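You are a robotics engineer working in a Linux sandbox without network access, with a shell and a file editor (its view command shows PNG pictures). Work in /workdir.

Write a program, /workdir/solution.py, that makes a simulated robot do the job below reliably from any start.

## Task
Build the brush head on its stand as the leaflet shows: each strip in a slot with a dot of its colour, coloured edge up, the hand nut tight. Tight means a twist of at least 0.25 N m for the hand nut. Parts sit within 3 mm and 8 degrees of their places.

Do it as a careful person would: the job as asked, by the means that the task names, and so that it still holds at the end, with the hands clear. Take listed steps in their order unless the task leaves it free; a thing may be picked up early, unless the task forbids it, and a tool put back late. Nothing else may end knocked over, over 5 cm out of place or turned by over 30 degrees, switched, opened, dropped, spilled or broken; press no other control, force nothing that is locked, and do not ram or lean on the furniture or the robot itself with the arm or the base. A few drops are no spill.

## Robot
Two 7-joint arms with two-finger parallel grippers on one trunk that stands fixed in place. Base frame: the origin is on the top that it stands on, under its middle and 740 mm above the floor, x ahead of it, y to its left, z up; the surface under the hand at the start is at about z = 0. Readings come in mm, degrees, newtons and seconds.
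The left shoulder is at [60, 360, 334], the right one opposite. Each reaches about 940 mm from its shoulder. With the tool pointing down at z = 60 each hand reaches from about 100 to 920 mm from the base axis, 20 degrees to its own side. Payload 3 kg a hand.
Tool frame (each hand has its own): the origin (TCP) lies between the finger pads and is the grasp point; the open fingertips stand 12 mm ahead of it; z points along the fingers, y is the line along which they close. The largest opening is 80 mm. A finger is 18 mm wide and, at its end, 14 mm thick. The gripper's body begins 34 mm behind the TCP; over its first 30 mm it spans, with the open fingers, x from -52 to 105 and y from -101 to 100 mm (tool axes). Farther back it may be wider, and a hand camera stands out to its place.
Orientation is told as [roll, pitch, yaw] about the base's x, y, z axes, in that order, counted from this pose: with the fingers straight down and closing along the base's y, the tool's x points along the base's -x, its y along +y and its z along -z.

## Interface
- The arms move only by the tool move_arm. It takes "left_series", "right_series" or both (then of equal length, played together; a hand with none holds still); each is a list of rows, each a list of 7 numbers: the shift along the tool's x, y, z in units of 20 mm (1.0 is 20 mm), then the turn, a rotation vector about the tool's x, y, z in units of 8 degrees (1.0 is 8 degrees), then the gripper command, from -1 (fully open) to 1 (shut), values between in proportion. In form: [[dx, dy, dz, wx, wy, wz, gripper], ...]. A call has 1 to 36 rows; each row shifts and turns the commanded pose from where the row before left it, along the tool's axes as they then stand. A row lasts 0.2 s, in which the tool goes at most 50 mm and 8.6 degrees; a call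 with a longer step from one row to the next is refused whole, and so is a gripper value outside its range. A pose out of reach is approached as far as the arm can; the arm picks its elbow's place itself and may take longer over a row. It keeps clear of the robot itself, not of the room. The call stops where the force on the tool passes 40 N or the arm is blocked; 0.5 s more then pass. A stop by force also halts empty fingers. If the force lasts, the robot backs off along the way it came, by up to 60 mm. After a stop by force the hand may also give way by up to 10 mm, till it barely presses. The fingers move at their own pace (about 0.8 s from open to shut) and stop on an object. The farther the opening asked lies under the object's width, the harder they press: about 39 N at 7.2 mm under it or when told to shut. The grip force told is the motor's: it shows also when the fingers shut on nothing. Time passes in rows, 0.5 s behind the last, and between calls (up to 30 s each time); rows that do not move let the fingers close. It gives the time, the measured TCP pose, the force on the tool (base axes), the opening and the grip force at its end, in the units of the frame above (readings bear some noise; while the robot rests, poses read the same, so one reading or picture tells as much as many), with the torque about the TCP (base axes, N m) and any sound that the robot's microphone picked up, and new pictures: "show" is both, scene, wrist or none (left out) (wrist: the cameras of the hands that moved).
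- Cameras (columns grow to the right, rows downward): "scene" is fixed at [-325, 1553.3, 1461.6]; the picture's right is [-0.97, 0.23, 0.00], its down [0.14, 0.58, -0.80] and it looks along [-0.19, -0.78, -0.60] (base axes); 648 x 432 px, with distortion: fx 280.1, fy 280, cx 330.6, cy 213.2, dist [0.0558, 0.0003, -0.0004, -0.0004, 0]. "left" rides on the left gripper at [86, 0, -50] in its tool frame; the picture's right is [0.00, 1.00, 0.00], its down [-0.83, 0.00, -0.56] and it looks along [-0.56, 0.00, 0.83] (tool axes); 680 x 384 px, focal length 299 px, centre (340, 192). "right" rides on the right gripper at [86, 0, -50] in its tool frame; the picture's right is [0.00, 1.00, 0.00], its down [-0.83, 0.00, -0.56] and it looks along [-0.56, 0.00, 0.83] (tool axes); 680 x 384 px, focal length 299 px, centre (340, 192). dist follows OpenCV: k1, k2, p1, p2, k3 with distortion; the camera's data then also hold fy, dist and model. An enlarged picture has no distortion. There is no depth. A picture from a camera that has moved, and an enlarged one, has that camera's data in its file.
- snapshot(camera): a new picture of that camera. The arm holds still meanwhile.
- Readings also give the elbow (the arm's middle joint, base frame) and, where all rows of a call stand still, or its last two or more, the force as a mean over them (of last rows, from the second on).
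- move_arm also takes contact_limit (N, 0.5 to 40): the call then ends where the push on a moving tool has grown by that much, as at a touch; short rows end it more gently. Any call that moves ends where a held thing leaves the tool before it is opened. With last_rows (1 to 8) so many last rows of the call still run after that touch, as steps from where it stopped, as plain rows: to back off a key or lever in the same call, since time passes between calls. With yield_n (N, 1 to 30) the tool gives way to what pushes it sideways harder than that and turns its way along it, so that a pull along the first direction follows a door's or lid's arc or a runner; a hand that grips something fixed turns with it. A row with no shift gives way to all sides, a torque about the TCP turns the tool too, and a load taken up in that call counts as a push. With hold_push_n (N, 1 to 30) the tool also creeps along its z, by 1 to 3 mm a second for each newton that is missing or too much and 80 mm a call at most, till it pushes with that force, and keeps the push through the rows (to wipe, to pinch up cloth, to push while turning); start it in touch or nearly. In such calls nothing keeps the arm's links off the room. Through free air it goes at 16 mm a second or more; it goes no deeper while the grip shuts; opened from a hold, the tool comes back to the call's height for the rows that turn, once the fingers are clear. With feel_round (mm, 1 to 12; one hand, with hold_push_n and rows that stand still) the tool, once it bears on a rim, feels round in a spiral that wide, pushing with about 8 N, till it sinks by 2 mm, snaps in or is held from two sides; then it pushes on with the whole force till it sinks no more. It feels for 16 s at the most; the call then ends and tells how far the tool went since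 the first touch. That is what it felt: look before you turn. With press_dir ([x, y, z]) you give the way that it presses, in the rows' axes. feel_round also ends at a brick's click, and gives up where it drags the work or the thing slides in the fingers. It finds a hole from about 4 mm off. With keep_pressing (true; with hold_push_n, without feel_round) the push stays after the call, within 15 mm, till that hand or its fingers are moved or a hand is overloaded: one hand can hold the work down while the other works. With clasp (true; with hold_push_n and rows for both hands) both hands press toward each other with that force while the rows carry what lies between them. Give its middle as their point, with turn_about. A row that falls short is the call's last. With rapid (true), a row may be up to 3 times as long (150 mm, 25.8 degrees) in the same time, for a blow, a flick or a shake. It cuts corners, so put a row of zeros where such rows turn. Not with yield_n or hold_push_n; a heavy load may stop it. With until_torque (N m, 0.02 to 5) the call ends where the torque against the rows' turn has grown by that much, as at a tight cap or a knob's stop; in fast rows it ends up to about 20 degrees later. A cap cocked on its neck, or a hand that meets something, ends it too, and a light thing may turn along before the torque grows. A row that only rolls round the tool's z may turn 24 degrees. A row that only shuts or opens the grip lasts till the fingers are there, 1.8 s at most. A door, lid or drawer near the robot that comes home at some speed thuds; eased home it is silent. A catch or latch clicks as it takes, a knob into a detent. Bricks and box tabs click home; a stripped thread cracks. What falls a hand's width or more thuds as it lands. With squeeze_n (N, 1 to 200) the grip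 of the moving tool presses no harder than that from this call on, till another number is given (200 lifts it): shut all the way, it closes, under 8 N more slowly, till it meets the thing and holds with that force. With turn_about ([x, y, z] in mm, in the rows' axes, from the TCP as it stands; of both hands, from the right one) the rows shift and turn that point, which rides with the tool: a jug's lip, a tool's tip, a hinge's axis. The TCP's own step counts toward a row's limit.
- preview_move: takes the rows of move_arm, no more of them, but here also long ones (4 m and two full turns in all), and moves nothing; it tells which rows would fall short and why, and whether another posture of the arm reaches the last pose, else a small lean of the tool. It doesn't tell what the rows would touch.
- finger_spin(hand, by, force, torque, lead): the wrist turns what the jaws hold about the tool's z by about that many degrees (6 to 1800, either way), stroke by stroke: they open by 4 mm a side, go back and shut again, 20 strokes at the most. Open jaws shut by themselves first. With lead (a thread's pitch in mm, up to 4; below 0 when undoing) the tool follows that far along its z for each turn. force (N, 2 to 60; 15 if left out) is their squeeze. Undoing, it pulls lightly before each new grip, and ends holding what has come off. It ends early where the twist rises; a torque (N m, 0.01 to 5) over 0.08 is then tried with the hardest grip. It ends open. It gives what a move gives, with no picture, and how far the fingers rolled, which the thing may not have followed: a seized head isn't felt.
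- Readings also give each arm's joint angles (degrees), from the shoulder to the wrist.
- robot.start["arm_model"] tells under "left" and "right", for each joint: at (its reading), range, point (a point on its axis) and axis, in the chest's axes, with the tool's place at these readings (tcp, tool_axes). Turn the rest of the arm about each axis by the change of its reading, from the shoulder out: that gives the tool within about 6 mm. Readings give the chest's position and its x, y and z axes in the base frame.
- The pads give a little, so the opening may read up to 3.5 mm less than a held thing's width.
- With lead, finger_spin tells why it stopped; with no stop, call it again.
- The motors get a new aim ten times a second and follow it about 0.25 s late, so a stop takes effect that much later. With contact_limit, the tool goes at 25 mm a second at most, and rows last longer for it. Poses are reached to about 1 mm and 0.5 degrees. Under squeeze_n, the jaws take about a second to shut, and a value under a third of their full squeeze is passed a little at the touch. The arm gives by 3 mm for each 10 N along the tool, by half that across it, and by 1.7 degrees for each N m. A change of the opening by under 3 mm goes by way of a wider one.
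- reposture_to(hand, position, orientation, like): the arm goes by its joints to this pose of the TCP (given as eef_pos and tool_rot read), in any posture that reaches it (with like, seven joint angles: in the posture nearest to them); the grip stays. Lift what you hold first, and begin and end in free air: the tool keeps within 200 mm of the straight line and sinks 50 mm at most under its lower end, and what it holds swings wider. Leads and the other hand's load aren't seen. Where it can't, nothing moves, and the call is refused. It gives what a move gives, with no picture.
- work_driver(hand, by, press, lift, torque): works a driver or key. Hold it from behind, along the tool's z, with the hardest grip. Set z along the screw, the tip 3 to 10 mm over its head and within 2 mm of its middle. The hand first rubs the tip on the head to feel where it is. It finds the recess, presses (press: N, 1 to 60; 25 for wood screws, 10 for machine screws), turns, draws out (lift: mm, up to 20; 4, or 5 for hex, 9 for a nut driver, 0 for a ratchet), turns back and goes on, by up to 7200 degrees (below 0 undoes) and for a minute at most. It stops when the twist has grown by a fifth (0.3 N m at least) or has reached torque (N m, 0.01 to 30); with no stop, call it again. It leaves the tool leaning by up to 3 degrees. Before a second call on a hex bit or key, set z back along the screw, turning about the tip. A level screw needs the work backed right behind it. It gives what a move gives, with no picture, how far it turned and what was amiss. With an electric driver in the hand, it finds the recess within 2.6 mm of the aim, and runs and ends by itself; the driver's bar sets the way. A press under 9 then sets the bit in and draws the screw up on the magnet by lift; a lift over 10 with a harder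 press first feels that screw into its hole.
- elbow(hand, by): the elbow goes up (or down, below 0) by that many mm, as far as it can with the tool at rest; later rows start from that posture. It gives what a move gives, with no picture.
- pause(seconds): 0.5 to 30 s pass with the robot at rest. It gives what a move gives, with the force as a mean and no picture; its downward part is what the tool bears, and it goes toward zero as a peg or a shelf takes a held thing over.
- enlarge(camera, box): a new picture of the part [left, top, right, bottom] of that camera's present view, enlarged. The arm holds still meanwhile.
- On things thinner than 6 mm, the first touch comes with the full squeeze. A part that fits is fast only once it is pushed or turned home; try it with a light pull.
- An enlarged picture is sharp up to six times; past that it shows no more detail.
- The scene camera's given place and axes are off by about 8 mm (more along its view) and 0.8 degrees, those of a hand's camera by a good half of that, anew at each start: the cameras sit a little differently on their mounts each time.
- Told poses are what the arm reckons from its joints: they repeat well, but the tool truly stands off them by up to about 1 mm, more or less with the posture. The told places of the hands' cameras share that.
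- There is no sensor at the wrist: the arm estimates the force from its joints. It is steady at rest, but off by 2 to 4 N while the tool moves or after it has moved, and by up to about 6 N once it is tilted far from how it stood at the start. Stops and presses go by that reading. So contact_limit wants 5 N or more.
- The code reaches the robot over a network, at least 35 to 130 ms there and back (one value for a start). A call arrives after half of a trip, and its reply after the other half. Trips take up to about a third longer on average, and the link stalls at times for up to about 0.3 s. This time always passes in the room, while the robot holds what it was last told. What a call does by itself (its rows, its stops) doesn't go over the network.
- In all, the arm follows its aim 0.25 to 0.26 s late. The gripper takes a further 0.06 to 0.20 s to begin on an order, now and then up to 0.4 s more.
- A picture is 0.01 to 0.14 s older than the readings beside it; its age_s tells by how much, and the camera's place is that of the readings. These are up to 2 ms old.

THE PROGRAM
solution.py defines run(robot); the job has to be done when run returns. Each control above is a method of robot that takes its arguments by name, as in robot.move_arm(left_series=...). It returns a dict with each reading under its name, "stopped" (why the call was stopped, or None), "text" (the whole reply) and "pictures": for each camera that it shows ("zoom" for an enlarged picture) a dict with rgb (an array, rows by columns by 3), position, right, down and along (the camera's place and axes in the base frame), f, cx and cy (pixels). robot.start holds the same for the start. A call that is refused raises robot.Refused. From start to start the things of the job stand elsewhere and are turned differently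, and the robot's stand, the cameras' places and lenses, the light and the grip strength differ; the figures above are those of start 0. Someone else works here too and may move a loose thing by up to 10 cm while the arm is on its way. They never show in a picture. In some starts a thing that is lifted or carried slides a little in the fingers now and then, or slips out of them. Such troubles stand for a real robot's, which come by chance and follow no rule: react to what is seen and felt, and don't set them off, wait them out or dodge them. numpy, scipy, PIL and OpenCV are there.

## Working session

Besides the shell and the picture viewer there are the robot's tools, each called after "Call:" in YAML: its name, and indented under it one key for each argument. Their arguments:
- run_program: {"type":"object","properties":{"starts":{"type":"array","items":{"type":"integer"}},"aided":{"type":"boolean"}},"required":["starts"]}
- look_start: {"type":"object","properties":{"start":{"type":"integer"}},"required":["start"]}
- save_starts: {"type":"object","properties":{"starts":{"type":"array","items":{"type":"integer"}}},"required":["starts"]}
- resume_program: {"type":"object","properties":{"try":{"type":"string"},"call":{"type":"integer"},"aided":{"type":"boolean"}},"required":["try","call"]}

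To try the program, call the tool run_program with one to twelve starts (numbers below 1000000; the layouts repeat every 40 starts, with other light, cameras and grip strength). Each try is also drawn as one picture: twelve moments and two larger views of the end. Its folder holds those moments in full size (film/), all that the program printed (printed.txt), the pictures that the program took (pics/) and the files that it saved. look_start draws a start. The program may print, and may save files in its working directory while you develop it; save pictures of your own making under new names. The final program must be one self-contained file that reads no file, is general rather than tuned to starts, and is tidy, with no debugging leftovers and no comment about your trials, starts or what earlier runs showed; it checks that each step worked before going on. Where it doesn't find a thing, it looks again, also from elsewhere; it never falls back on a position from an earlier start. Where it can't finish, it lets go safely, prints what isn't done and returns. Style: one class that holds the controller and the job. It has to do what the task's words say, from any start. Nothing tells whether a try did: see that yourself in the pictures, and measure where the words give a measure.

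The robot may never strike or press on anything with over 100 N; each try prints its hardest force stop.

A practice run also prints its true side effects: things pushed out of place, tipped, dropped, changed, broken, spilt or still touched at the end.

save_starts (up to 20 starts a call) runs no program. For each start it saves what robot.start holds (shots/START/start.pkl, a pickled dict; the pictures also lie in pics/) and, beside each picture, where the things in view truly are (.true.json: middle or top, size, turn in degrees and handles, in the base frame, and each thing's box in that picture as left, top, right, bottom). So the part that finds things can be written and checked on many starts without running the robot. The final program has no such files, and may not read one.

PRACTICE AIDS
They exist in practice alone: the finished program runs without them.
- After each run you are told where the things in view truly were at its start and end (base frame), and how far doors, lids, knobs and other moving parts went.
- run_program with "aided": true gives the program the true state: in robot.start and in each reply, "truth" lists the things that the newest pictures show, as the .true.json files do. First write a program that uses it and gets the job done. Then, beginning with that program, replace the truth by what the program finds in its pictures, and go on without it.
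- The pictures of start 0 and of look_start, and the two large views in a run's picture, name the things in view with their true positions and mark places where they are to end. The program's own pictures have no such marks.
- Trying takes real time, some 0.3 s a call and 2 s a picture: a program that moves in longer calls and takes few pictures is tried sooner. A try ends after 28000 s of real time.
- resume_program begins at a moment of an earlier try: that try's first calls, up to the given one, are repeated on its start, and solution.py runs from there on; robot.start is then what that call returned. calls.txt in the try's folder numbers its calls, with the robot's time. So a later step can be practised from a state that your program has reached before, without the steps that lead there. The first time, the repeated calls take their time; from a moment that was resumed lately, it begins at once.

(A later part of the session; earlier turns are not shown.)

```bash
cd /workdir && cat src/30_camera.py src/40_fit.py
```

```text
    # ------------------------------------------------------------------ cameras

    @staticmethod
    def told_camera(picture):
        pose = shift(*picture["position"])
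        axes = np.column_stack([picture["right"], picture["down"], picture["along"]])
        pose[:3, :3] = Rotation.from_matrix(axes).as_matrix()
        return pose

    def shot(self, hand, picture):
        image = cv2.GaussianBlur(np.asarray(picture["rgb"], np.float32), (0, 0), 0.7)
        return Record(hand=hand, image=image, told=self.told_camera(picture), wobble=estimate(np.eye(4), WOBBLE), f=picture["f"],
                      centre=np.array([picture["cx"], picture["cy"]]) - 0.5, tool=self.tcp(hand),
                      opening=self.now[hand + "_opening"])

    def camera(self, shot):
        return shot.told @ self.lens[shot.hand].pose @ shot.wobble.pose

    def project(self, shot, points):
        local = apply(inv(self.camera(shot)), np.atleast_2d(points))
        return shot.centre + shot.f * local[..., :2] / np.maximum(local[..., 2:], 1.0)

    def cast(self, shot, pixels, height):
        """Where the rays through the pixels meet the level plane at the height."""
        camera, pixels = self.camera(shot), np.atleast_2d(pixels)
        rays = np.column_stack([(pixels - shot.centre) / shot.f, np.ones(len(pixels))]) @ camera[:3, :3].T
        return camera[:3, 3] + rays * (height - camera[2, 3]) / np.minimum(rays[:, 2:], -1e-3)

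    def settle(self, hand):
        self.now = self.robot.move_arm(**{hand + "_series": self.rows(hand, [self.aim[hand]])})

    def wide_shot(self, hand):
        return self.shot(hand, self.robot.snapshot(camera=hand)["pictures"][hand])

    def close_shot(self, hand, point, reach):
        """An enlarged picture that shows reach mm round the point."""
        size = np.array(self.frame[::-1], float)
        local = apply(inv(self.tcp(hand) @ self.mount[hand] @ self.lens[hand].pose), np.atleast_2d(point))[0]
        depth = max(local[2], 30.0)
        half = size / size[1] * np.clip(self.focal * reach / depth, size[1] / 12, size[1] / 2)
        middle = np.clip(size / 2 + self.focal * local[:2] / depth, half, size - half)
        box = [float(value) for value in (*middle - half, *middle + half)]
        return self.shot(hand, self.robot.enlarge(camera=hand, box=box)["pictures"]["zoom"])

    def view_pose(self, hand, target, distance, slant, yaw):
        """The tool pose from which the camera sees the target, slanted from straight above, clear of the fingers."""
        sight = self.mount[hand][:3, :3] @ unit(np.array([0, -0.15, 1]))
        pose = turn(Z, yaw) @ turn(Y, np.degrees(np.arctan2(-sight[0], sight[2])) - slant) @ DOWN
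        pose[:3, 3] = target - pose[:3, :3] @ (self.mount[hand][:3, 3] + distance * sight)
        return pose

    def bearing(self, hand, point):
        offset = np.asarray(point)[:2] - self.arm[hand].shoulder[:2]
        return np.degrees(np.arctan2(offset[1], offset[0]))

    def go_look(self, hands, target, distance, slant=0.0, yaw=0.0):
        """Takes one of the hands to a view as near to the wished one as it can; gives that hand, or None."""
        ways = []
        for hand in hands:
            options = [(a, b, c) for a in (0, 60, -50) for b in (0, 15, -15, 30) for c in (0, 25, -25, 50, -50)]
            paths = [[self.view_pose(hand, target, distance + a, slant + b, self.bearing(hand, target) + yaw + c)]
                     for a, b, c in options]
            costs = [0.08 * abs(a) + 0.4 * abs(b) + 0.2 * abs(c) + 1e3 * (path[0][2, 3] < CARRY_HEIGHT - 25)
                     + 4 * (hand in self.parked) for (a, b, c), path in zip(options, paths)]
            ways += [way for way in self.plan(hand, paths, costs, 80, enough=3) if way.cost < 1e3]
        for way in sorted(ways, key=lambda way: way.cost):
            if self.enter(way):
                self.settle(way.hand)
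                return way.hand
        return None

    # ------------------------------------------------------------------ outlines of the things

    @staticmethod
    def edges(starts, ends, first, second, spacing, smooth=False):
        """Samples along straight edges: point, direction, the normals of both faces, and 1 if only a silhouette."""
        rows = []
        for start, end, one, other in zip(*np.broadcast_arrays(*np.atleast_2d(starts, ends, first, second))):
            count = max(1, round(np.linalg.norm(end - start) / spacing))
            rows += [[*start + (end - start) * (k + 0.5) / count, *unit(end - start), *one, *other, smooth]
                     for k in range(count)]
        return np.array(rows)

    @staticmethod
    def polygon(radius, sides):
        """The corners of a regular polygon whose sides touch the circle, one of them on the x axis."""
        angles = (np.arange(sides) + 0.5) * 2 * np.pi / sides
        return radius / np.cos(np.pi / sides) * np.column_stack([np.cos(angles), np.sin(angles), 0 * angles])

    def loop(self, corners, face, spacing):
        """An outline that lies in a face, such as the rim of a hole."""
        return self.edges(corners, np.roll(corners, -1, 0), face, face, spacing)

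    def prism(self, corners, low, high, spacing, underside=True):
        following = np.roll(corners, -1, 0)
        sides = unit(np.cross(following - corners, Z))
        rows = [self.edges(corners + high * Z, following + high * Z, Z, sides, spacing),
                self.edges(corners + low * Z, corners + high * Z, np.roll(sides, 1, 0), sides, spacing, len(corners) > 8)]
        if underside:
            rows.append(self.edges(corners + low * Z, following + low * Z, -Z, sides, spacing))
        return np.vstack(rows)

    @staticmethod
    def turned(rows, count):
        """The samples repeated evenly round the z axis."""
        turns = [turn(Z, 360 * k / count)[:3, :3] for k in range(count)]
        return np.vstack([np.column_stack([(rows[:, :12].reshape(-1, 3) @ one.T).reshape(-1, 12), rows[:, 12]]) for one in turns])

    def hub_outline(self):
        radius, top = ROUND["hub"][0], ROUND["hub"][1] / 2 * Z
        slot = np.array([[28.9, 2.42, 0], [25.1, 2.42, 0], [24.7, 4.9, 0], [17.07, 4.9, 0]]) + top
        slot = np.vstack([slot, slot[::-1] * [1, -1, 1]])
        body = self.prism(self.polygon(radius, 40), -top[2], top[2], 6)
        body = body[(np.abs(wrap(np.degrees(np.arctan2(body[:, 1], body[:, 0])), 45)) > 3) | (body[:, 12] > 0)]
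        lips = self.edges(slot[[0, -1]], slot[[0, -1]] - 2 * top, X, X, 8)
        sector = np.vstack([self.edges(slot[:-1], slot[1:], Z, Z, 3), lips,
                            self.edges(slot[:-1] - 2 * top, slot[1:] - 2 * top, -Z, -Z, 3),
                            self.loop(self.polygon(2.75, 8) + DOT_RADIUS * X + top, Z, 3)])
        return np.vstack([body, self.turned(sector, 8), self.loop(self.polygon(6.3, 4) + top, Z, 3)])

    def strip_outline(self):
        top, rows = STRIP[2] / 2, []
        for side in (Y, -Y):
            cap, flap, head = 4.7 * side + top * Z, 4.5 * side - top * Z, 4.6 * side - 29 * X
            rows += [self.edges(cap - 16 * X, cap + 28.8 * X, Z, side, 3),
                     self.edges(flap - 16 * X, flap + 28.8 * X, -Z, side, 4),
                     self.edges(flap - 10 * X, flap - 10 * X + (2 * top - 1) * Z, side, side, 4),
                     self.edges(flap + 28.8 * X, flap + 28.8 * X + 2 * top * Z, X, side, 4),
                     self.edges(head + (top - 0.25) * Z, head + (top - 0.25) * Z + 7 * X, Z, side, 2.5),
                     self.edges(head + (top - 0.25) * Z, head + (1.5 - top) * Z, -X, side, 4)]
        for x, z, first, second in ((-16, top, Z, Z), (28.8, top, Z, X), (-29, top - 0.25, Z, -X),
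                                    (-29, 0.45 - top, -Z, -X), (-10, -top, -Z, -Z), (28.8, -top, -Z, X)):
            rows.append(self.edges(np.array([x, 4.6, z]), np.array([x, -4.6, z]), first, second, 1.5))
        return np.vstack(rows)

    def stand_outline(self):
        rounding, rows = 2.5, []
        for angle in np.radians(np.arange(15, 180, 30)):
            normals = [np.sin(a) * X + np.cos(a) * Z for a in (angle - np.pi / 12, angle + np.pi / 12)]
            middle = (65 - rounding) * X + (PLATE - rounding if angle < np.pi / 2 else rounding) * Z
            middle = middle + rounding * unit(sum(normals))
            rows.append(self.edges(middle - 60 * Y, middle + 60 * Y, *normals, 8, True))
        return np.vstack([self.turned(np.vstack(rows), 4), self.prism(self.polygon(22, 36), PLATE, COLLAR - 1, 6, False),
                          self.prism(self.polygon(6, 4), COLLAR, SHOULDER - 1.5, 6, False),
                          self.prism(self.polygon(4.85, 16), SHOULDER, TIP - 0.8, 4, False)])

    def round_outline(self, kind):
        radius, top = ROUND[kind][0] - CHAMFER[kind], ROUND[kind][1] / 2 - CHAMFER[kind]
        rows = [self.loop(self.polygon(BORE[kind], 24) + top * face, face, 3) for face in (Z, -Z)]
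        if kind == "nut":
            rows += [self.prism(self.polygon(radius * np.cos(np.pi / 8), 8), top - 11.8, top, 3),
                     self.loop(self.polygon(12, 24) - top * Z, -Z, 3)]
        else:
            rows.append(self.prism(self.polygon(radius, 40), -top, top, 3))
        return np.vstack(rows)

    def outline(self, kind):
        if kind not in self.outlines:
            special = {"red": self.strip_outline, "blue": self.strip_outline, "hub": self.hub_outline, "stand": self.stand_outline}
            self.outlines[kind] = special[kind]() if kind in special else self.round_outline(kind)
        return self.outlines[kind]

    # ------------------------------------------------------------------ fitting outlines to pictures

    def facing(self, shot, kind, pose):
        """The samples of an outline that are turned to the camera."""
        rows = self.outline(kind)
        sight = unit((inv(pose) @ self.camera(shot))[:3, 3] - rows[:, :3])
        one, other = (rows[:, 6:9] * sight).sum(1), (rows[:, 9:12] * sight).sum(1)
        shown = np.where(rows[:, 12] > 0, one * other < 0, np.maximum(one, other) > 0.12)
        return rows[shown & (np.abs((rows[:, 3:6] * sight).sum(1)) < 0.97)]

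    def finger_solids(self, shot):
        blocks = ((3, 9, 7, 7, 9), (-14, 10, 13, 7, 9), (-30, 11, 20, 7, 9))
        return [self.solid(shot.tool @ shift(0, side * (shot.opening / 2 + out), z), half_x, half_y, half_z)
                for side in (1, -1) for z, half_x, out, half_y, half_z in blocks]

    def in_view(self, shot, points, screens):
        """Which points lie in the picture with none of the solids before them."""
        pixels, eye = self.project(shot, points), self.camera(shot)[:3, 3]
        shown = ((pixels > 4) & (pixels < np.array(shot.image.shape[1::-1]) - 5)).all(1)
        rays = points[shown, None] + unit(eye - points[shown])[:, None] * np.arange(3, 150, 3.0)[:, None]
        if shown.any():
            near = [solid for solid in screens if self.gap(rays[:, ::6], [solid]).min() < 10]
            shown[shown] = self.gap(rays, near).min(1) > -0.4
        ahead = apply(inv(self.camera(shot)), points)
        on_hand = apply(inv(shot.tool), eye + unit(points - eye)[:, None] * np.arange(50, 135, 3.0)[:, None])
        fingers = self.gap(apply(shot.tool, on_hand), self.finger_solids(shot)) < 0.6
        before = np.arange(50, 135, 3.0) < np.linalg.norm(ahead, axis=1)[:, None] - 2
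        return shown & (ahead[:, 2] > 20) & ~(fingers & before).any(1)

    def visible(self, shot, part):
        rows = self.facing(shot, part.kind, part.pose)
        screens = self.things(without=[part] if part.kind != "stand" else []) + self.racks() + [self.plate()]
        if self.held is not None and self.held is not part and self.held.hand == shot.hand:
            screens += self.part_solids(self.held.kind, shot.tool @ self.held.in_hand)
        return rows[self.in_view(shot, apply(part.pose, rows[:, :3]), screens)]

    def trace(self, shot, pose, rows):
        """The samples' pixels, their unit normals in the picture, and the pixels to a mm."""
        points = apply(pose, rows[:, :3])
        pixels = self.project(shot, points)
        along = unit(self.project(shot, points + rows[:, 3:6] @ pose[:3, :3].T) - pixels)
        return pixels, along[:, ::-1] * [1, -1], shot.f / np.linalg.norm(pose[:3, 3] - self.camera(shot)[:3, 3])

    def match(self, shot, part, rows, reach):
        """The picture's nearest clear edge within reach mm of each sample."""
        pixels, normals, scale = self.trace(shot, part.pose, rows)
        span = max(reach * scale, 2.0)
        offsets = np.arange(-np.ceil(span) - 2, np.ceil(span) + 2.1, 1.0)
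        beside = np.linspace(-1, 1, 5)[:, None, None, None] * np.clip(0.7 * scale, 0.7, 4) * normals[:, None, ::-1] * [1, -1]
        grid = (pixels[:, None] + offsets[:, None] * normals[:, None] + beside).astype(np.float32)
        profile = np.mean([cv2.remap(shot.image, *np.moveaxis(layer, -1, 0), cv2.INTER_CUBIC, borderMode=cv2.BORDER_REPLICATE)
                           for layer in grid], 0)
        slope = np.linalg.norm(profile[:, 2:] - profile[:, :-2], axis=2)
        before, here, after = slope[:, :-2], slope[:, 1:-1], slope[:, 2:]
        contrast = here / (profile[:, 2:-2].mean(2) + 40)
        merit = np.sqrt(np.minimum(contrast, 0.6)) * np.exp(-(offsets[2:-2] / span) ** 2)
        merit *= (here >= before) & (here > after) & (contrast > 0.05)
        best = np.arange(len(rows)), merit.argmax(1)
        offset = offsets[2:-2][best[1]] + 0.5 * (before - after)[best] / np.minimum((before - 2 * here + after)[best], -1e-6)
        found = merit[best] > 0
        return Record(shot=shot, part=part, points=rows[found, :3], normals=normals[found], scale=scale, span=span,
                      pixels=(pixels + offset[:, None] * normals)[found], count=len(rows),
                      strength=np.minimum(contrast[best][found] / 0.15, 1))

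    def coarse_match(self, shot, part):
        """The part's outline as a whole, matched to where it lies best on the picture's edges."""
        rows = self.facing(shot, part.kind, part.pose)[::6]
        pixels, normals, scale = self.trace(shot, self.rank_poses(shot, part.kind, [part.pose], 26)[0][1], rows)
        return Record(shot=shot, part=part, points=rows[:, :3], normals=normals, scale=scale, span=50 * scale, pixels=pixels,
                      strength=1.0)

    def misfit(self, match):
        """How far, in pixels, each matched sample lies from its edge."""
        return ((self.project(match.shot, apply(match.part.pose, match.points)) - match.pixels) * match.normals).sum(1)

    def adjust(self, matches, unknowns):
        """One robust Gauss-Newton step of the unknown poses, each held by its prior."""
        place = {id(unknown): slice(6 * i, 6 * i + 6) for i, unknown in enumerate(unknowns)}
        weights = np.concatenate([np.concatenate([u.sigma[:3], np.radians(u.sigma[3:])]) ** -2.0 for u in unknowns])
        drifts = [inv(unknown.prior) @ unknown.pose for unknown in unknowns]
        normal = np.diag(weights)
        slope = weights * np.concatenate([[*d[:3, 3], *Rotation.from_matrix(d[:3, :3]).as_rotvec()] for d in drifts])
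        for match in matches:
            shot, relative = match.shot, inv(self.camera(match.shot)) @ match.part.pose
            local, error = apply(relative, match.points), self.misfit(match)
            pull = shot.f / local[:, 2:] * np.column_stack([match.normals, -(match.normals * local[:, :2]).sum(1) / local[:, 2]])
            own = pull @ relative[:3, :3]
            seen = -np.hstack([pull, np.cross(local, pull)])
            blocks = [(place.get(id(unknown)), block) for unknown, block in (
                (match.part, np.hstack([own, np.cross(match.points, own)])), (shot.wobble, seen), (self.lens[shot.hand], seen))]
            noise = np.hypot(0.25, 0.08 * match.scale) * np.sqrt(max(1, len(error) / 25))
            weight = match.strength / (1 + (error / (0.3 * match.span)) ** 2) ** 2 / noise ** 2
            for rows, one in (block for block in blocks if block[0]):
                slope[rows] += one.T @ (weight * error)
                for columns, other in (block for block in blocks if block[0]):
                    normal[rows, columns] += one.T @ (weight[:, None] * other)
        for unknown, step in zip(unknowns, np.linalg.solve(normal, -slope).reshape(-1, 6)):
            unknown.pose = unknown.pose @ shift(*step[:3]) @ turn(step[3:], np.degrees(1))

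    def fit(self, shots, parts, reaches, also=()):
        """Moves the parts (and also the other unknowns) till their outlines lie on the pictures' edges.

        Each part gets the share of its visible outline that was found.
        """
        for reach in reaches:
            seen = [(shot, part, self.visible(shot, part)) for shot in shots for part in parts]
            matches = [self.match(shot, part, rows, reach) for shot, part, rows in seen if len(rows) >= 12]
            for _ in range(3):
                self.adjust(matches, [*parts, *also])
        for part in parts:
            own = [match for match in matches if match.part is part]
            found = sum(match.strength[np.abs(self.misfit(match)) < 0.7 + 0.25 * match.scale].sum() for match in own)
            part.seen = sum(match.count for match in own)
            part.share = found / max(part.seen, 1)
```

```bash
cd /workdir && cat src/50_find.py
```

```text
    # ------------------------------------------------------------------ recognising things

    @staticmethod
    def hues(colours):
        """Redness, blueness and brightness on a log scale, where a colour cast is only an offset."""
        red, green, blue = np.moveaxis(np.log(np.maximum(colours, 0) + 6), -1, 0)
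        return np.stack([red - green, blue - green, (red + green + blue) / 3], -1)

    def learn_wood(self, shot):
        """Takes the bench's colour in a wide picture as that camera's reference."""
        hues = self.hues(shot.image[::4, ::4]).reshape(-1, 3)
        wooden = hues[np.hypot(hues[:, 0] - 0.14, hues[:, 1] + 0.38) < 0.2]
        if len(wooden) > 500 or shot.hand not in self.wood:
            self.wood[shot.hand] = np.median(wooden if len(wooden) else hues, 0)

    def colours(self, shot, points):
        """The picture's colours at the points; negative outside it."""
        pixels = self.project(shot, points.reshape(-1, 3)).astype(np.float32).reshape(len(points), -1, 2)
        colours = cv2.remap(shot.image, pixels[..., 0], pixels[..., 1], cv2.INTER_LINEAR, borderValue=(-1, -1, -1))
        return colours.reshape(points.shape)

    def tint(self, shot, kind, points):
        """How much the picture has the colour of this kind of thing at the points, from 0 to 1; 0 outside it."""
        return self.tint_of(shot, kind, self.colours(shot, points))

    def tint_of(self, shot, kind, colours):
        red, blue, light = np.moveaxis(self.hues(colours) - self.wood[shot.hand], -1, 0)
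        grey = ramp(blue, 0.03, 0.13) * ramp(red, 0.04, -0.01) * ramp(blue, 0.46, 0.36)
        tints = {"red": lambda: ramp(red, 0.05, 0.35) * ramp(blue, -0.12, 0.0),
                 "blue": lambda: ramp(red, -0.16, -0.27) * ramp(blue, 0.38, 0.52),
                 "stand": lambda: ramp(red, -0.1, -0.16) * ramp(blue, 0.25, 0.32) * ramp(blue, 0.56, 0.46) * ramp(light, 0.1, -0.1),
                 "ring": lambda: grey * ramp(red, -0.19, -0.14) * ramp(light, 0.05, -0.25),
                 "holder": lambda: ramp(light, -0.25, -0.6) * ramp(red, 0.25, 0.1) * ramp(blue, 0.55, 0.45),
                 "flange": lambda: ramp(blue, -0.08, -0.25) * ramp(red, 0.3, 0.22),
                 "nut": lambda: ramp(red, 0.17, 0.3) * ramp(blue, 0.03, -0.05),
                 "dot": lambda: ramp(red, 0.0, 0.15) * ramp(blue, 0.02, 0.09),
                 "hub": lambda: grey, "washer": lambda: grey * ramp(light, -0.5, -0.3),
                 "leaflet": lambda: grey * ramp(light, -0.3, 0.0)}
        return (tints[kind]() * (colours[..., 1] >= 0)).astype(np.float32)

    @staticmethod
    def level_grid(height):
        """Points over the bench, GRID mm apart."""
        x, y = np.meshgrid(np.arange(20, 720, GRID), np.arange(-800, 1000, GRID), indexing="ij")
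        return np.stack([x, y, np.full_like(x, height)], -1)

    @staticmethod
    def ring_mean(values, inner, outer):
        """The mean of a map over the ring between two radii round each of its points."""
        steps = np.arange(-(outer // GRID), outer // GRID + 1) * GRID
        radii = np.hypot(*np.meshgrid(steps, steps))
        kernel = ((radii >= inner) & (radii <= outer)).astype(np.float32)
        return cv2.filter2D(values, -1, kernel / kernel.sum(), borderType=cv2.BORDER_CONSTANT)

    @staticmethod
    def peaks(values, least, apart, most):
        """The cells of a map's local maxima, highest first."""
        size = int(apart / GRID) * 2 + 1
        smooth = cv2.GaussianBlur(values, (0, 0), 1.5)
        cells = np.argwhere((smooth >= cv2.dilate(smooth, np.ones((size, size)))) & (smooth > least))
        return [tuple(cell) for cell in cells[np.argsort(-smooth[tuple(cells.T)])][:most]]

    def spot_kit(self, shot):
        """The likeliest pose of the stand, as a dark square between the two rows of strips, with its score."""
        grid = self.level_grid(BOARD_TOP + PLATE)
        slate = self.tint(shot, "stand", grid)
        square = self.ring_mean(slate, 28, 68) - 0.7 * self.ring_mean(slate, 92, 104)
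        along = np.stack(np.meshgrid(np.arange(-55, 95, 3.0), np.arange(-20, 21, 5.0), [STRIP[2]]), -1).reshape(-1, 3)
        best = (0.0, None)
        for cell in self.peaks(square, 0.25, 40, 6):
            for yaw in np.arange(0, 360, 3.0):
                pose = shift(*grid[cell][:2], BOARD_TOP) @ turn(Z, yaw)
                rows = [self.tint(shot, colour, apply(pose, along + side * 160 * Y)).mean() for colour, side in zip(COLOURS, (1, -1))]
                around = self.tint(shot, "stand", apply(pose, self.loop(self.polygon(57, 4) + PLATE * Z, Z, 10)[:, :3])).mean()
                score = square[cell] * around * np.prod(np.minimum(rows, 0.25) / 0.25) ** 0.5
                best = max(best, (score, pose), key=lambda entry: entry[0])
        return best

    def spot_leaflet(self, shots):
        """The pose of the middle of the leaflet's lower edge, which shows as a white line behind the board."""
        across, along = np.arange(125, 260, 1.5), np.arange(-330, 331, 6.0)
        line = np.stack(np.meshgrid(across, along, [1.0], indexing="ij"), -1)[:, :, 0]
        best = (0.0, None)
        for yaw in np.arange(-10, 10.1, 1.0):
            frame = self.board @ shift(190) @ turn(Z, yaw) @ shift(-190)
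            points = apply(frame, line)
            white = np.sort([self.tint(shot, "leaflet", points) for shot in shots], 0)[-3:].mean(0)
            step = white[3:] - np.maximum.accumulate(white, 0)[:-3]
            score = cv2.blur(np.maximum(step, 0), (70, 1), borderType=cv2.BORDER_CONSTANT)
            i, k = np.unravel_index(score.argmax(), score.shape)
            best = max(best, (score[i, k], frame @ shift(across[i] + 2.25, along[k])), key=lambda entry: entry[0])
        return best[1] if best[0] > 0.3 else None

    def seed_map(self, shot, kind, grid):
        """Where the picture has the colour and the size of a part of this kind."""
        tint = self.tint(shot, kind, grid)
        if kind in COLOURS:
            return np.abs(self.ring_mean(tint, 0, 22)) ** 0.5
        if kind == "hub":
            dots = self.ring_mean(self.tint(shot, "dot", grid), 9, 17)
            return (0.25 + 0.75 * ramp(dots, 0, 0.16) * ramp(dots, 0.5, 0.35)) * ramp(self.ring_mean(tint, 0, 26), 0.1, 0.6)
        radius = ROUND[kind][0]
        return self.ring_mean(tint, radius / 3, radius) - 0.7 * self.ring_mean(tint, radius + 8, radius + 14)

    def candidates(self, kind, shots, on_head):
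        """Places where the wide pictures agree that an unknown part of this kind could lie, likeliest first."""
        height = {"hub": 56.0, "washer": 20.0, "red": 30.0, "blue": 30.0}.get(kind, 14.0)
        grid = self.level_grid(self.stand.pose[2, 3] + SHOULDER - 8 if on_head else height)
        feet = grid * [1, 1, 0] + Z
        ahead, aside, _ = np.moveaxis(apply(inv(self.board), feet), -1, 0)
        free = self.gap(feet, self.body() + [self.leaflet_solid()]) > (17 if kind == "hub" else -12)
        free &= self.gap(feet, [self.plate()]) < 25 if on_head else (ahead < 265) & (np.abs(aside) < 520)
        maps = [self.seed_map(shot, kind, grid) * free for shot in shots]
        cells = self.peaks(np.max(maps, 0), 0.2, 16, 60)
        if not cells:
            return []
        rows, columns = np.array(cells).T
        screens = self.body() + self.things()
        seen = np.array([self.in_view(shot, grid[rows, columns], screens) for shot in shots])
        scores = np.array([cv2.dilate(one, np.ones((11, 11)))[rows, columns] for one in maps])
        rating = (scores * seen).sum(0) / (seen.sum(0) + 0.5)
        return [(rating[i], grid[cells[i]]) for i in np.flatnonzero(rating > 0.12)]

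    def edge_maps(self, shot, point, half):
        """The picture on a grid of 1 mm round the point, and for eight directions how clearly an edge lies across them."""
        scale = shot.f / apply(inv(self.camera(shot)), point[None])[0, 2]
        middle = self.project(shot, point)[0]
        smooth = cv2.GaussianBlur(shot.image, (0, 0), 0.45 * scale) if scale > 1.5 else shot.image
        to_picture = np.column_stack([scale * np.eye(2), middle - scale * half])
        patch = cv2.warpAffine(smooth, to_picture, (2 * half + 1,) * 2, borderMode=cv2.BORDER_REPLICATE,
                               flags=cv2.INTER_LINEAR | cv2.WARP_INVERSE_MAP)
        dx, dy = (cv2.Sobel(np.log(25 + patch), -1, *order) / 8 for order in ((1, 0), (0, 1)))
        even, odd, total = (dx * dx - dy * dy).sum(2), 2 * (dx * dy).sum(2), (dx * dx + dy * dy).sum(2)
        maps = [np.maximum(even * np.cos(angle) + odd * np.sin(angle), 0) / (total + 0.006)
                for angle in np.arange(8) * np.pi / 4]
        return patch, [cv2.GaussianBlur(one.astype(np.float32), (0, 0), 0.7) for one in maps], middle, scale

    def paint(self, shot, kind, pose):
        """Points on the visible faces of a part: those in the colour of its kind, and those on a strip's dark holder."""
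        sight = unit((inv(pose) @ self.camera(shot))[:3, 3])
        if kind in COLOURS:
            _, y, z = np.sign(sight) * STRIP / 2
            lines = [(y, height) for height in (-20, -7, 7, 20)] * int(abs(sight[1]) > 0.2)
            lines += [(across, z) for across in (-2, 2)] * int(abs(sight[2]) > 0.2 or not lines)
            return [apply(pose, np.array([[x, *line] for x in along for line in lines], float))
                    for along in ((-6, 2, 10, 18, 26), (-27, -24))]
        radius, height = ROUND[kind]
        face = self.polygon((radius + BORE[kind]) / 2, 16) + np.sign(sight[2]) * height / 2 * Z
        side = np.outer([-0.3, 0, 0.3], height * Z) + radius * unit(sight * [1, 1, 0])
        return [apply(pose, face if abs(sight[2]) > 0.3 else side)]

    def rank_poses(self, shot, kind, poses, slack):
        """Shifts each pose across the view, by slack mm at most, onto the picture's edges and colours; best first."""
        half = (130 if kind == "stand" else 75) + slack
        patch, maps, middle, scale = self.edge_maps(shot, np.mean(poses, 0)[:3, 3], half)
        tints = [] if kind in ("stand", "hub") else [self.tint_of(shot, name, patch) for name in (kind, "holder")]
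        windows = np.lib.stride_tricks.sliding_window_view(np.array(maps + tints), (2 * slack + 1,) * 2, (1, 2))

        def mean_at(layers, pixels):
            cells = np.clip(np.round((pixels - middle) / scale).astype(int) + half - slack, 0, windows.shape[1] - 1)
            return windows[layers, cells[:, 1], cells[:, 0]].mean(0)

        camera, ranked = self.camera(shot), []
        for pose in poses:
            rows = self.facing(shot, kind, pose)
            pixels, normals, _ = self.trace(shot, pose, rows[::1 + len(rows) // 160])
            scores = mean_at(np.round(np.arctan2(normals[:, 1], normals[:, 0]) * 8 / np.pi).astype(int) % 8, pixels)
            for layer, points in enumerate(self.paint(shot, kind, pose) if tints else (), 8):
                scores *= 0.4 + mean_at(layer, self.project(shot, points))
            down, right = np.array(np.unravel_index(scores.argmax(), scores.shape)) - slack
            ranked.append((scores.max() * len(rows) ** 0.2, shift(*camera[:3, :3] @ [right, down, 0]) @ pose))
        return sorted(ranked, key=lambda entry: -entry[0])

    def floor_at(self, point):
        """The height of the bench, the board, the washer's post, the stand's plate or the head under the point."""
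        floors = self.ground() + [self.post()] + [solid for part in self.built for solid in self.part_solids(part.kind, part.pose)]
        tops = [(solid.pose[2, 3] + solid.half[2], solid) for solid in floors]
        return max(top for top, solid in tops if top < max(point[2], 31) and (
            self.gap(np.array([[*point[:2], top - 1]]), [solid])[0] < (25 if top > 100 else 0)))

    def resting_turns(self, kind):
        """The ways in which a part can be turned when it lies or leans somewhere."""
        if kind in COLOURS:
            leans = [(pitch, roll) for pitch in (0, 20, -20, 42, -42) for roll in (0, 14, -14, 32, -32, 52, -52, 72, -72, 90)]
            return [turn(Z, heading) @ turn(Y, pitch) @ turn(X, roll)
                    for pitch, roll in leans + [(90, 0), (-90, 0)] for heading in range(0, 360, 10 if pitch else 8)]
        return [turn(Z, heading) @ turn(Y, tilt) @ turn(Z, spin) for tilt in range(0, 181 if kind == "nut" else 91, 15)
                for heading in np.linspace(0, 360, max(1, round(24 * np.sin(np.radians(tilt)))), endpoint=False)
                for spin in {"hub": range(0, 45, 9), "nut": range(0, 45, 15)}.get(kind, [0])]

    @staticmethod
    def drop_of(kind, pose):
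        """How far the lowest point of a part lies under its middle."""
        if kind in COLOURS:
            return np.abs(pose[2, :3]) @ STRIP / 2
        return ROUND[kind][0] * np.hypot(*pose[2, :2]) + ROUND[kind][1] / 2 * abs(pose[2, 2])

    def is_known(self, kind, pose):
        return any(part.kind == kind and part is not self.held and np.linalg.norm(part.pose[:3, 3] - pose[:3, 3]) < 7
                   for part in self.loose + self.built)

    def best_fit(self, shot, kind, poses, slack, sigma):
        """Refines and fits the few distinct poses that lie best on the picture, and gives the best of these fits."""
        ranked = [(score * (1.12 if np.abs(pose[2, :3]).max() > 0.999 else 1.0), pose)
                  for score, pose in self.rank_poses(shot, kind, poses, slack) if not self.is_known(kind, pose)]
        axes, spins = (slice(0, 3), (0, 4, -4)) if kind in COLOURS else (slice(2, 3), (0,))
        tweaks = [turn(np.array([x, y, z]), 1) for x in (0, 6, -6) for y in (0, 6, -6) for z in spins]
        fits, tried = [estimate(poses[0], sigma, kind)], []
        for _, pose in sorted(ranked, key=lambda entry: -entry[0])[:80]:
            if len(tried) < 8 and all((pose[:3, axes] * other[:3, axes]).sum(0).min() < 0.975 for other in tried):
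                tried.append(pose)
                fits.append(estimate(self.rank_poses(shot, kind, pose @ tweaks, 3)[0][1], sigma, kind))
                self.fit([shot], fits[-1:], (3, 2, 1.2, 0.7))
        return max(fits, key=lambda part: part.seen ** 0.5 * (part.share - 0.5) * (not self.is_known(kind, part.pose)))

    def recognise(self, shot, kind, point):
        """The part of this kind that lies toward the point, or None if the picture shows none."""
        pixel, floor, poses = self.project(shot, point), self.floor_at(point), []
        for pose in self.resting_turns(kind):
            mark = 6 * pose[:3, 0] if kind in COLOURS else pose[:3, 2] * 25 * (kind == "hub" and pose[2, 2] > 0.4)
            rest = floor if np.abs(pose[2, :3]).max() > 0.99 or kind in COLOURS else max(0.0, floor - BOARD_TOP)
            poses.append(shift(*self.cast(shot, pixel, rest + self.drop_of(kind, pose) + mark[2])[0] - mark) @ pose)
        part = self.best_fit(shot, kind, poses, 20, (6, 6, 6, 12, 12, 12))
        self.lay_flat(shot, part)
        self.turn_right_way(shot, part)
        return part if self.is_seen(shot, part) else None

    def turn_right_way(self, shot, part):
        """Settles what the outline leaves open: a strip's coloured edge, and the face and the turn of the hub's dots."""
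        facing = unit((inv(part.pose) @ self.camera(shot))[:3, 3])[2]
        top_seen = facing > 0
        if part.kind in COLOURS:
            spots = apply(part.pose, np.array([[x, y, np.sign(facing) * STRIP[2] / 2] for x in (-25.5, -13) for y in (-1.5, 1.5)]))
            if abs(facing) > 0.2 and self.in_view(shot, spots, self.things([part])).all():
                hues = self.hues(self.colours(shot, spots))
                top_seen = np.linalg.norm(hues[:2, :2].mean(0) - hues[2:, :2].mean(0)) > (0.18 if top_seen else 0.3)
        elif part.kind == "hub":
            if abs(facing) > 0.35:
                top_seen = abs(self.dot_contrast(shot, part.pose)) > 0.35
        elif part.kind != "nut":
            top_seen = (facing > 0) == (part.pose[2, 2] >= 0)
        if top_seen != (facing > 0):
            part.pose = part.prior = part.pose @ turn(X, 180)
        if part.kind == "hub" and top_seen and self.dot_contrast(shot, part.pose) < 0:
            part.pose = part.prior = part.pose @ turn(Z, 45)

    def dot_contrast(self, shot, pose):
        """How much redder the dots on the hub's x and y axes are than those between them, on its visible face."""
        face = ROUND["hub"][1] / 2 * np.sign((inv(pose) @ self.camera(shot))[2, 3])
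        dots = np.array([(pose @ turn(Z, angle) @ shift(DOT_RADIUS, 0, face))[:3, 3] for angle in range(0, 360, 45)])
        hues = self.hues(self.colours(shot, dots))
        return (hues[::2] - hues[1::2]).mean(0) @ [1, -1, 0]

    def lay_flat(self, shot, part):
        """Sets a part that nearly rests on a face flat on its floor, if the picture bears that out."""
        up = 2 if part.kind in ROUND else np.abs(part.pose[2, :3]).argmax()
        axis, floor = part.pose[:3, up] * np.sign(part.pose[2, up]), self.floor_at(part.pose[:3, 3])
        tilt = np.degrees(np.arccos(min(axis[2], 1.0)))
        level = turn(unit(np.cross(axis, Z)), tilt) @ shift(*-part.pose[:3, 3]) @ part.pose
        half = self.drop_of(part.kind, level)
        if tilt > (15 if part.kind in COLOURS else 30) or abs(floor + half - part.pose[2, 3]) > 12:
            return
        top = self.cast(shot, self.project(shot, part.pose[:3, 3] + half * axis), floor + 2 * half)[0]
        sigma = np.where(np.arange(3) == up, [[0.4], [8]], [[4], [0.1]]).ravel()
        sigma[3] = 3 if part.kind in COLOURS and up == 2 else sigma[3]
        flat = estimate(shift(*top - half * Z) @ level, sigma, part.kind)
        self.fit([shot], [flat], (2, 1.2, 0.7))
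        if flat.share > part.share - (0.08 if tilt < 11 or floor == POST_TOP else 0.02):
            part.pose, part.share, part.seen = flat.pose, flat.share, flat.seen

    def is_seen(self, shot, part):
        """Whether enough of a fitted part's outline was found, with the right colour in it."""
        sideways = part.kind == "hub" and part.pose[2, 2] < 0.5
        return (part.seen >= 40 and part.share > (0.62 if part.kind in COLOURS or sideways else 0.7)
                and (sideways or self.likeness(shot, part.kind, part.pose) > (0.3 if part.share < 0.85 else 0.1)))

    def likeness(self, shot, kind, pose):
        """How well the visible faces of a part in this pose have the colour of its kind."""
        if kind == "hub":
            return abs(self.dot_contrast(shot, pose))
        return self.tint(shot, kind, self.paint(shot, kind, pose)[0]).mean()

    def sees(self, hand, point):
        """Whether the hand's camera now looks down at the point from near enough."""
        shot = Record(hand=hand, image=np.empty(self.frame), told=self.tcp(hand) @ self.mount[hand], tool=self.tcp(hand),
                      wobble=estimate(np.eye(4), WOBBLE), f=self.focal, centre=np.array(self.frame[::-1]) / 2,
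                      opening=self.now[hand + "_opening"])
        sight = self.camera(shot)[:3, 3] - point
        around = point + np.vstack([self.polygon(40, 8), 30 * Z])
        return np.linalg.norm(sight) < 380 and unit(sight)[2] > 0.88 and self.in_view(shot, around, self.things(self.loose)).all()

    def examine(self, kind, point):
        """Takes a close look at the point; adds and gives the part of this kind that lies there, if it is new."""
        hand = next((hand for hand in HANDS if hand not in self.parked and self.sees(hand, point)), None)
        hand = hand or self.go_look(HANDS, point, 290)
        part = hand and self.recognise(self.close_shot(hand, point, 55), kind, point)
        if not part or self.is_known(kind, part.pose):
            return None
        self.loose = [other for other in self.loose if np.linalg.norm(other.pose[:3, 3] - part.pose[:3, 3]) > 7] + [part]
        return part

    def look_at_neighbours(self, part):
        """Measures the parts again that a fallen part may have pushed."""
        for other in list(self.loose):
            if other is not part and np.linalg.norm(other.pose[:3, 3] - part.pose[:3, 3]) < 65:
                self.forget(other)
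                if not self.examine(other.kind, other.pose[:3, 3]):
                    self.loose.append(other)

    def loose_parts(self, kind):
        return [part for part in self.loose if part.kind == kind]

    def look_for(self, kind, shots, count, most=4):
        """Examines the likeliest places in the pictures till count loose parts of the kind are known."""
        places = self.candidates(kind, shots, False) + (self.candidates(kind, shots, True) if len(self.built) > 2 else [])
        for _, point in sorted(places, key=lambda place: -place[0]):
            if len(self.loose_parts(kind)) >= count or most == 0:
                break
            if self.gap(point[None], self.things())[0] > 0:
                most -= 1
                self.examine(kind, point)
        return len(self.loose_parts(kind)) >= count

    def wide_look(self, hands, target, distance, slant=0.0, yaw=0.0):
        """A wide picture of the target in a list, which is empty if no hand gets there."""
        hand = self.go_look(hands, np.asarray(target, float), distance, slant, yaw)
        if hand is None:
            return []
        shot = self.wide_shot(hand)
        self.learn_wood(shot)
        return [shot]

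    def search(self, kind, count, near, rounds=3):
        """Looks round the point, then over the whole bench, till count loose parts of the kind are known."""
        places = [(-60, 200), (-60, -200), (-150, 0), (90, 0), (40, 330), (40, -330), (-170, 250), (-170, -250)]
        places = apply(self.board, np.array([[x, y, 0.0] for x, y in places]))
        views = [[(near * [1, 1, 0], 400, 0, 0), (near * [1, 1, 0], 330, 20, 70), (near * [1, 1, 0], 330, 20, -70)],
                 [(place, 380, 0, 0) for place in places], [(place, 330, 25, 70) for place in places]]
        for view in sum(views[:rounds], []):
            shots = self.wide_look(HANDS, *view)
            if shots and self.look_for(kind, shots, count, 3):
                self.look_at_neighbours(self.loose[-1])
                return True
        return False
```

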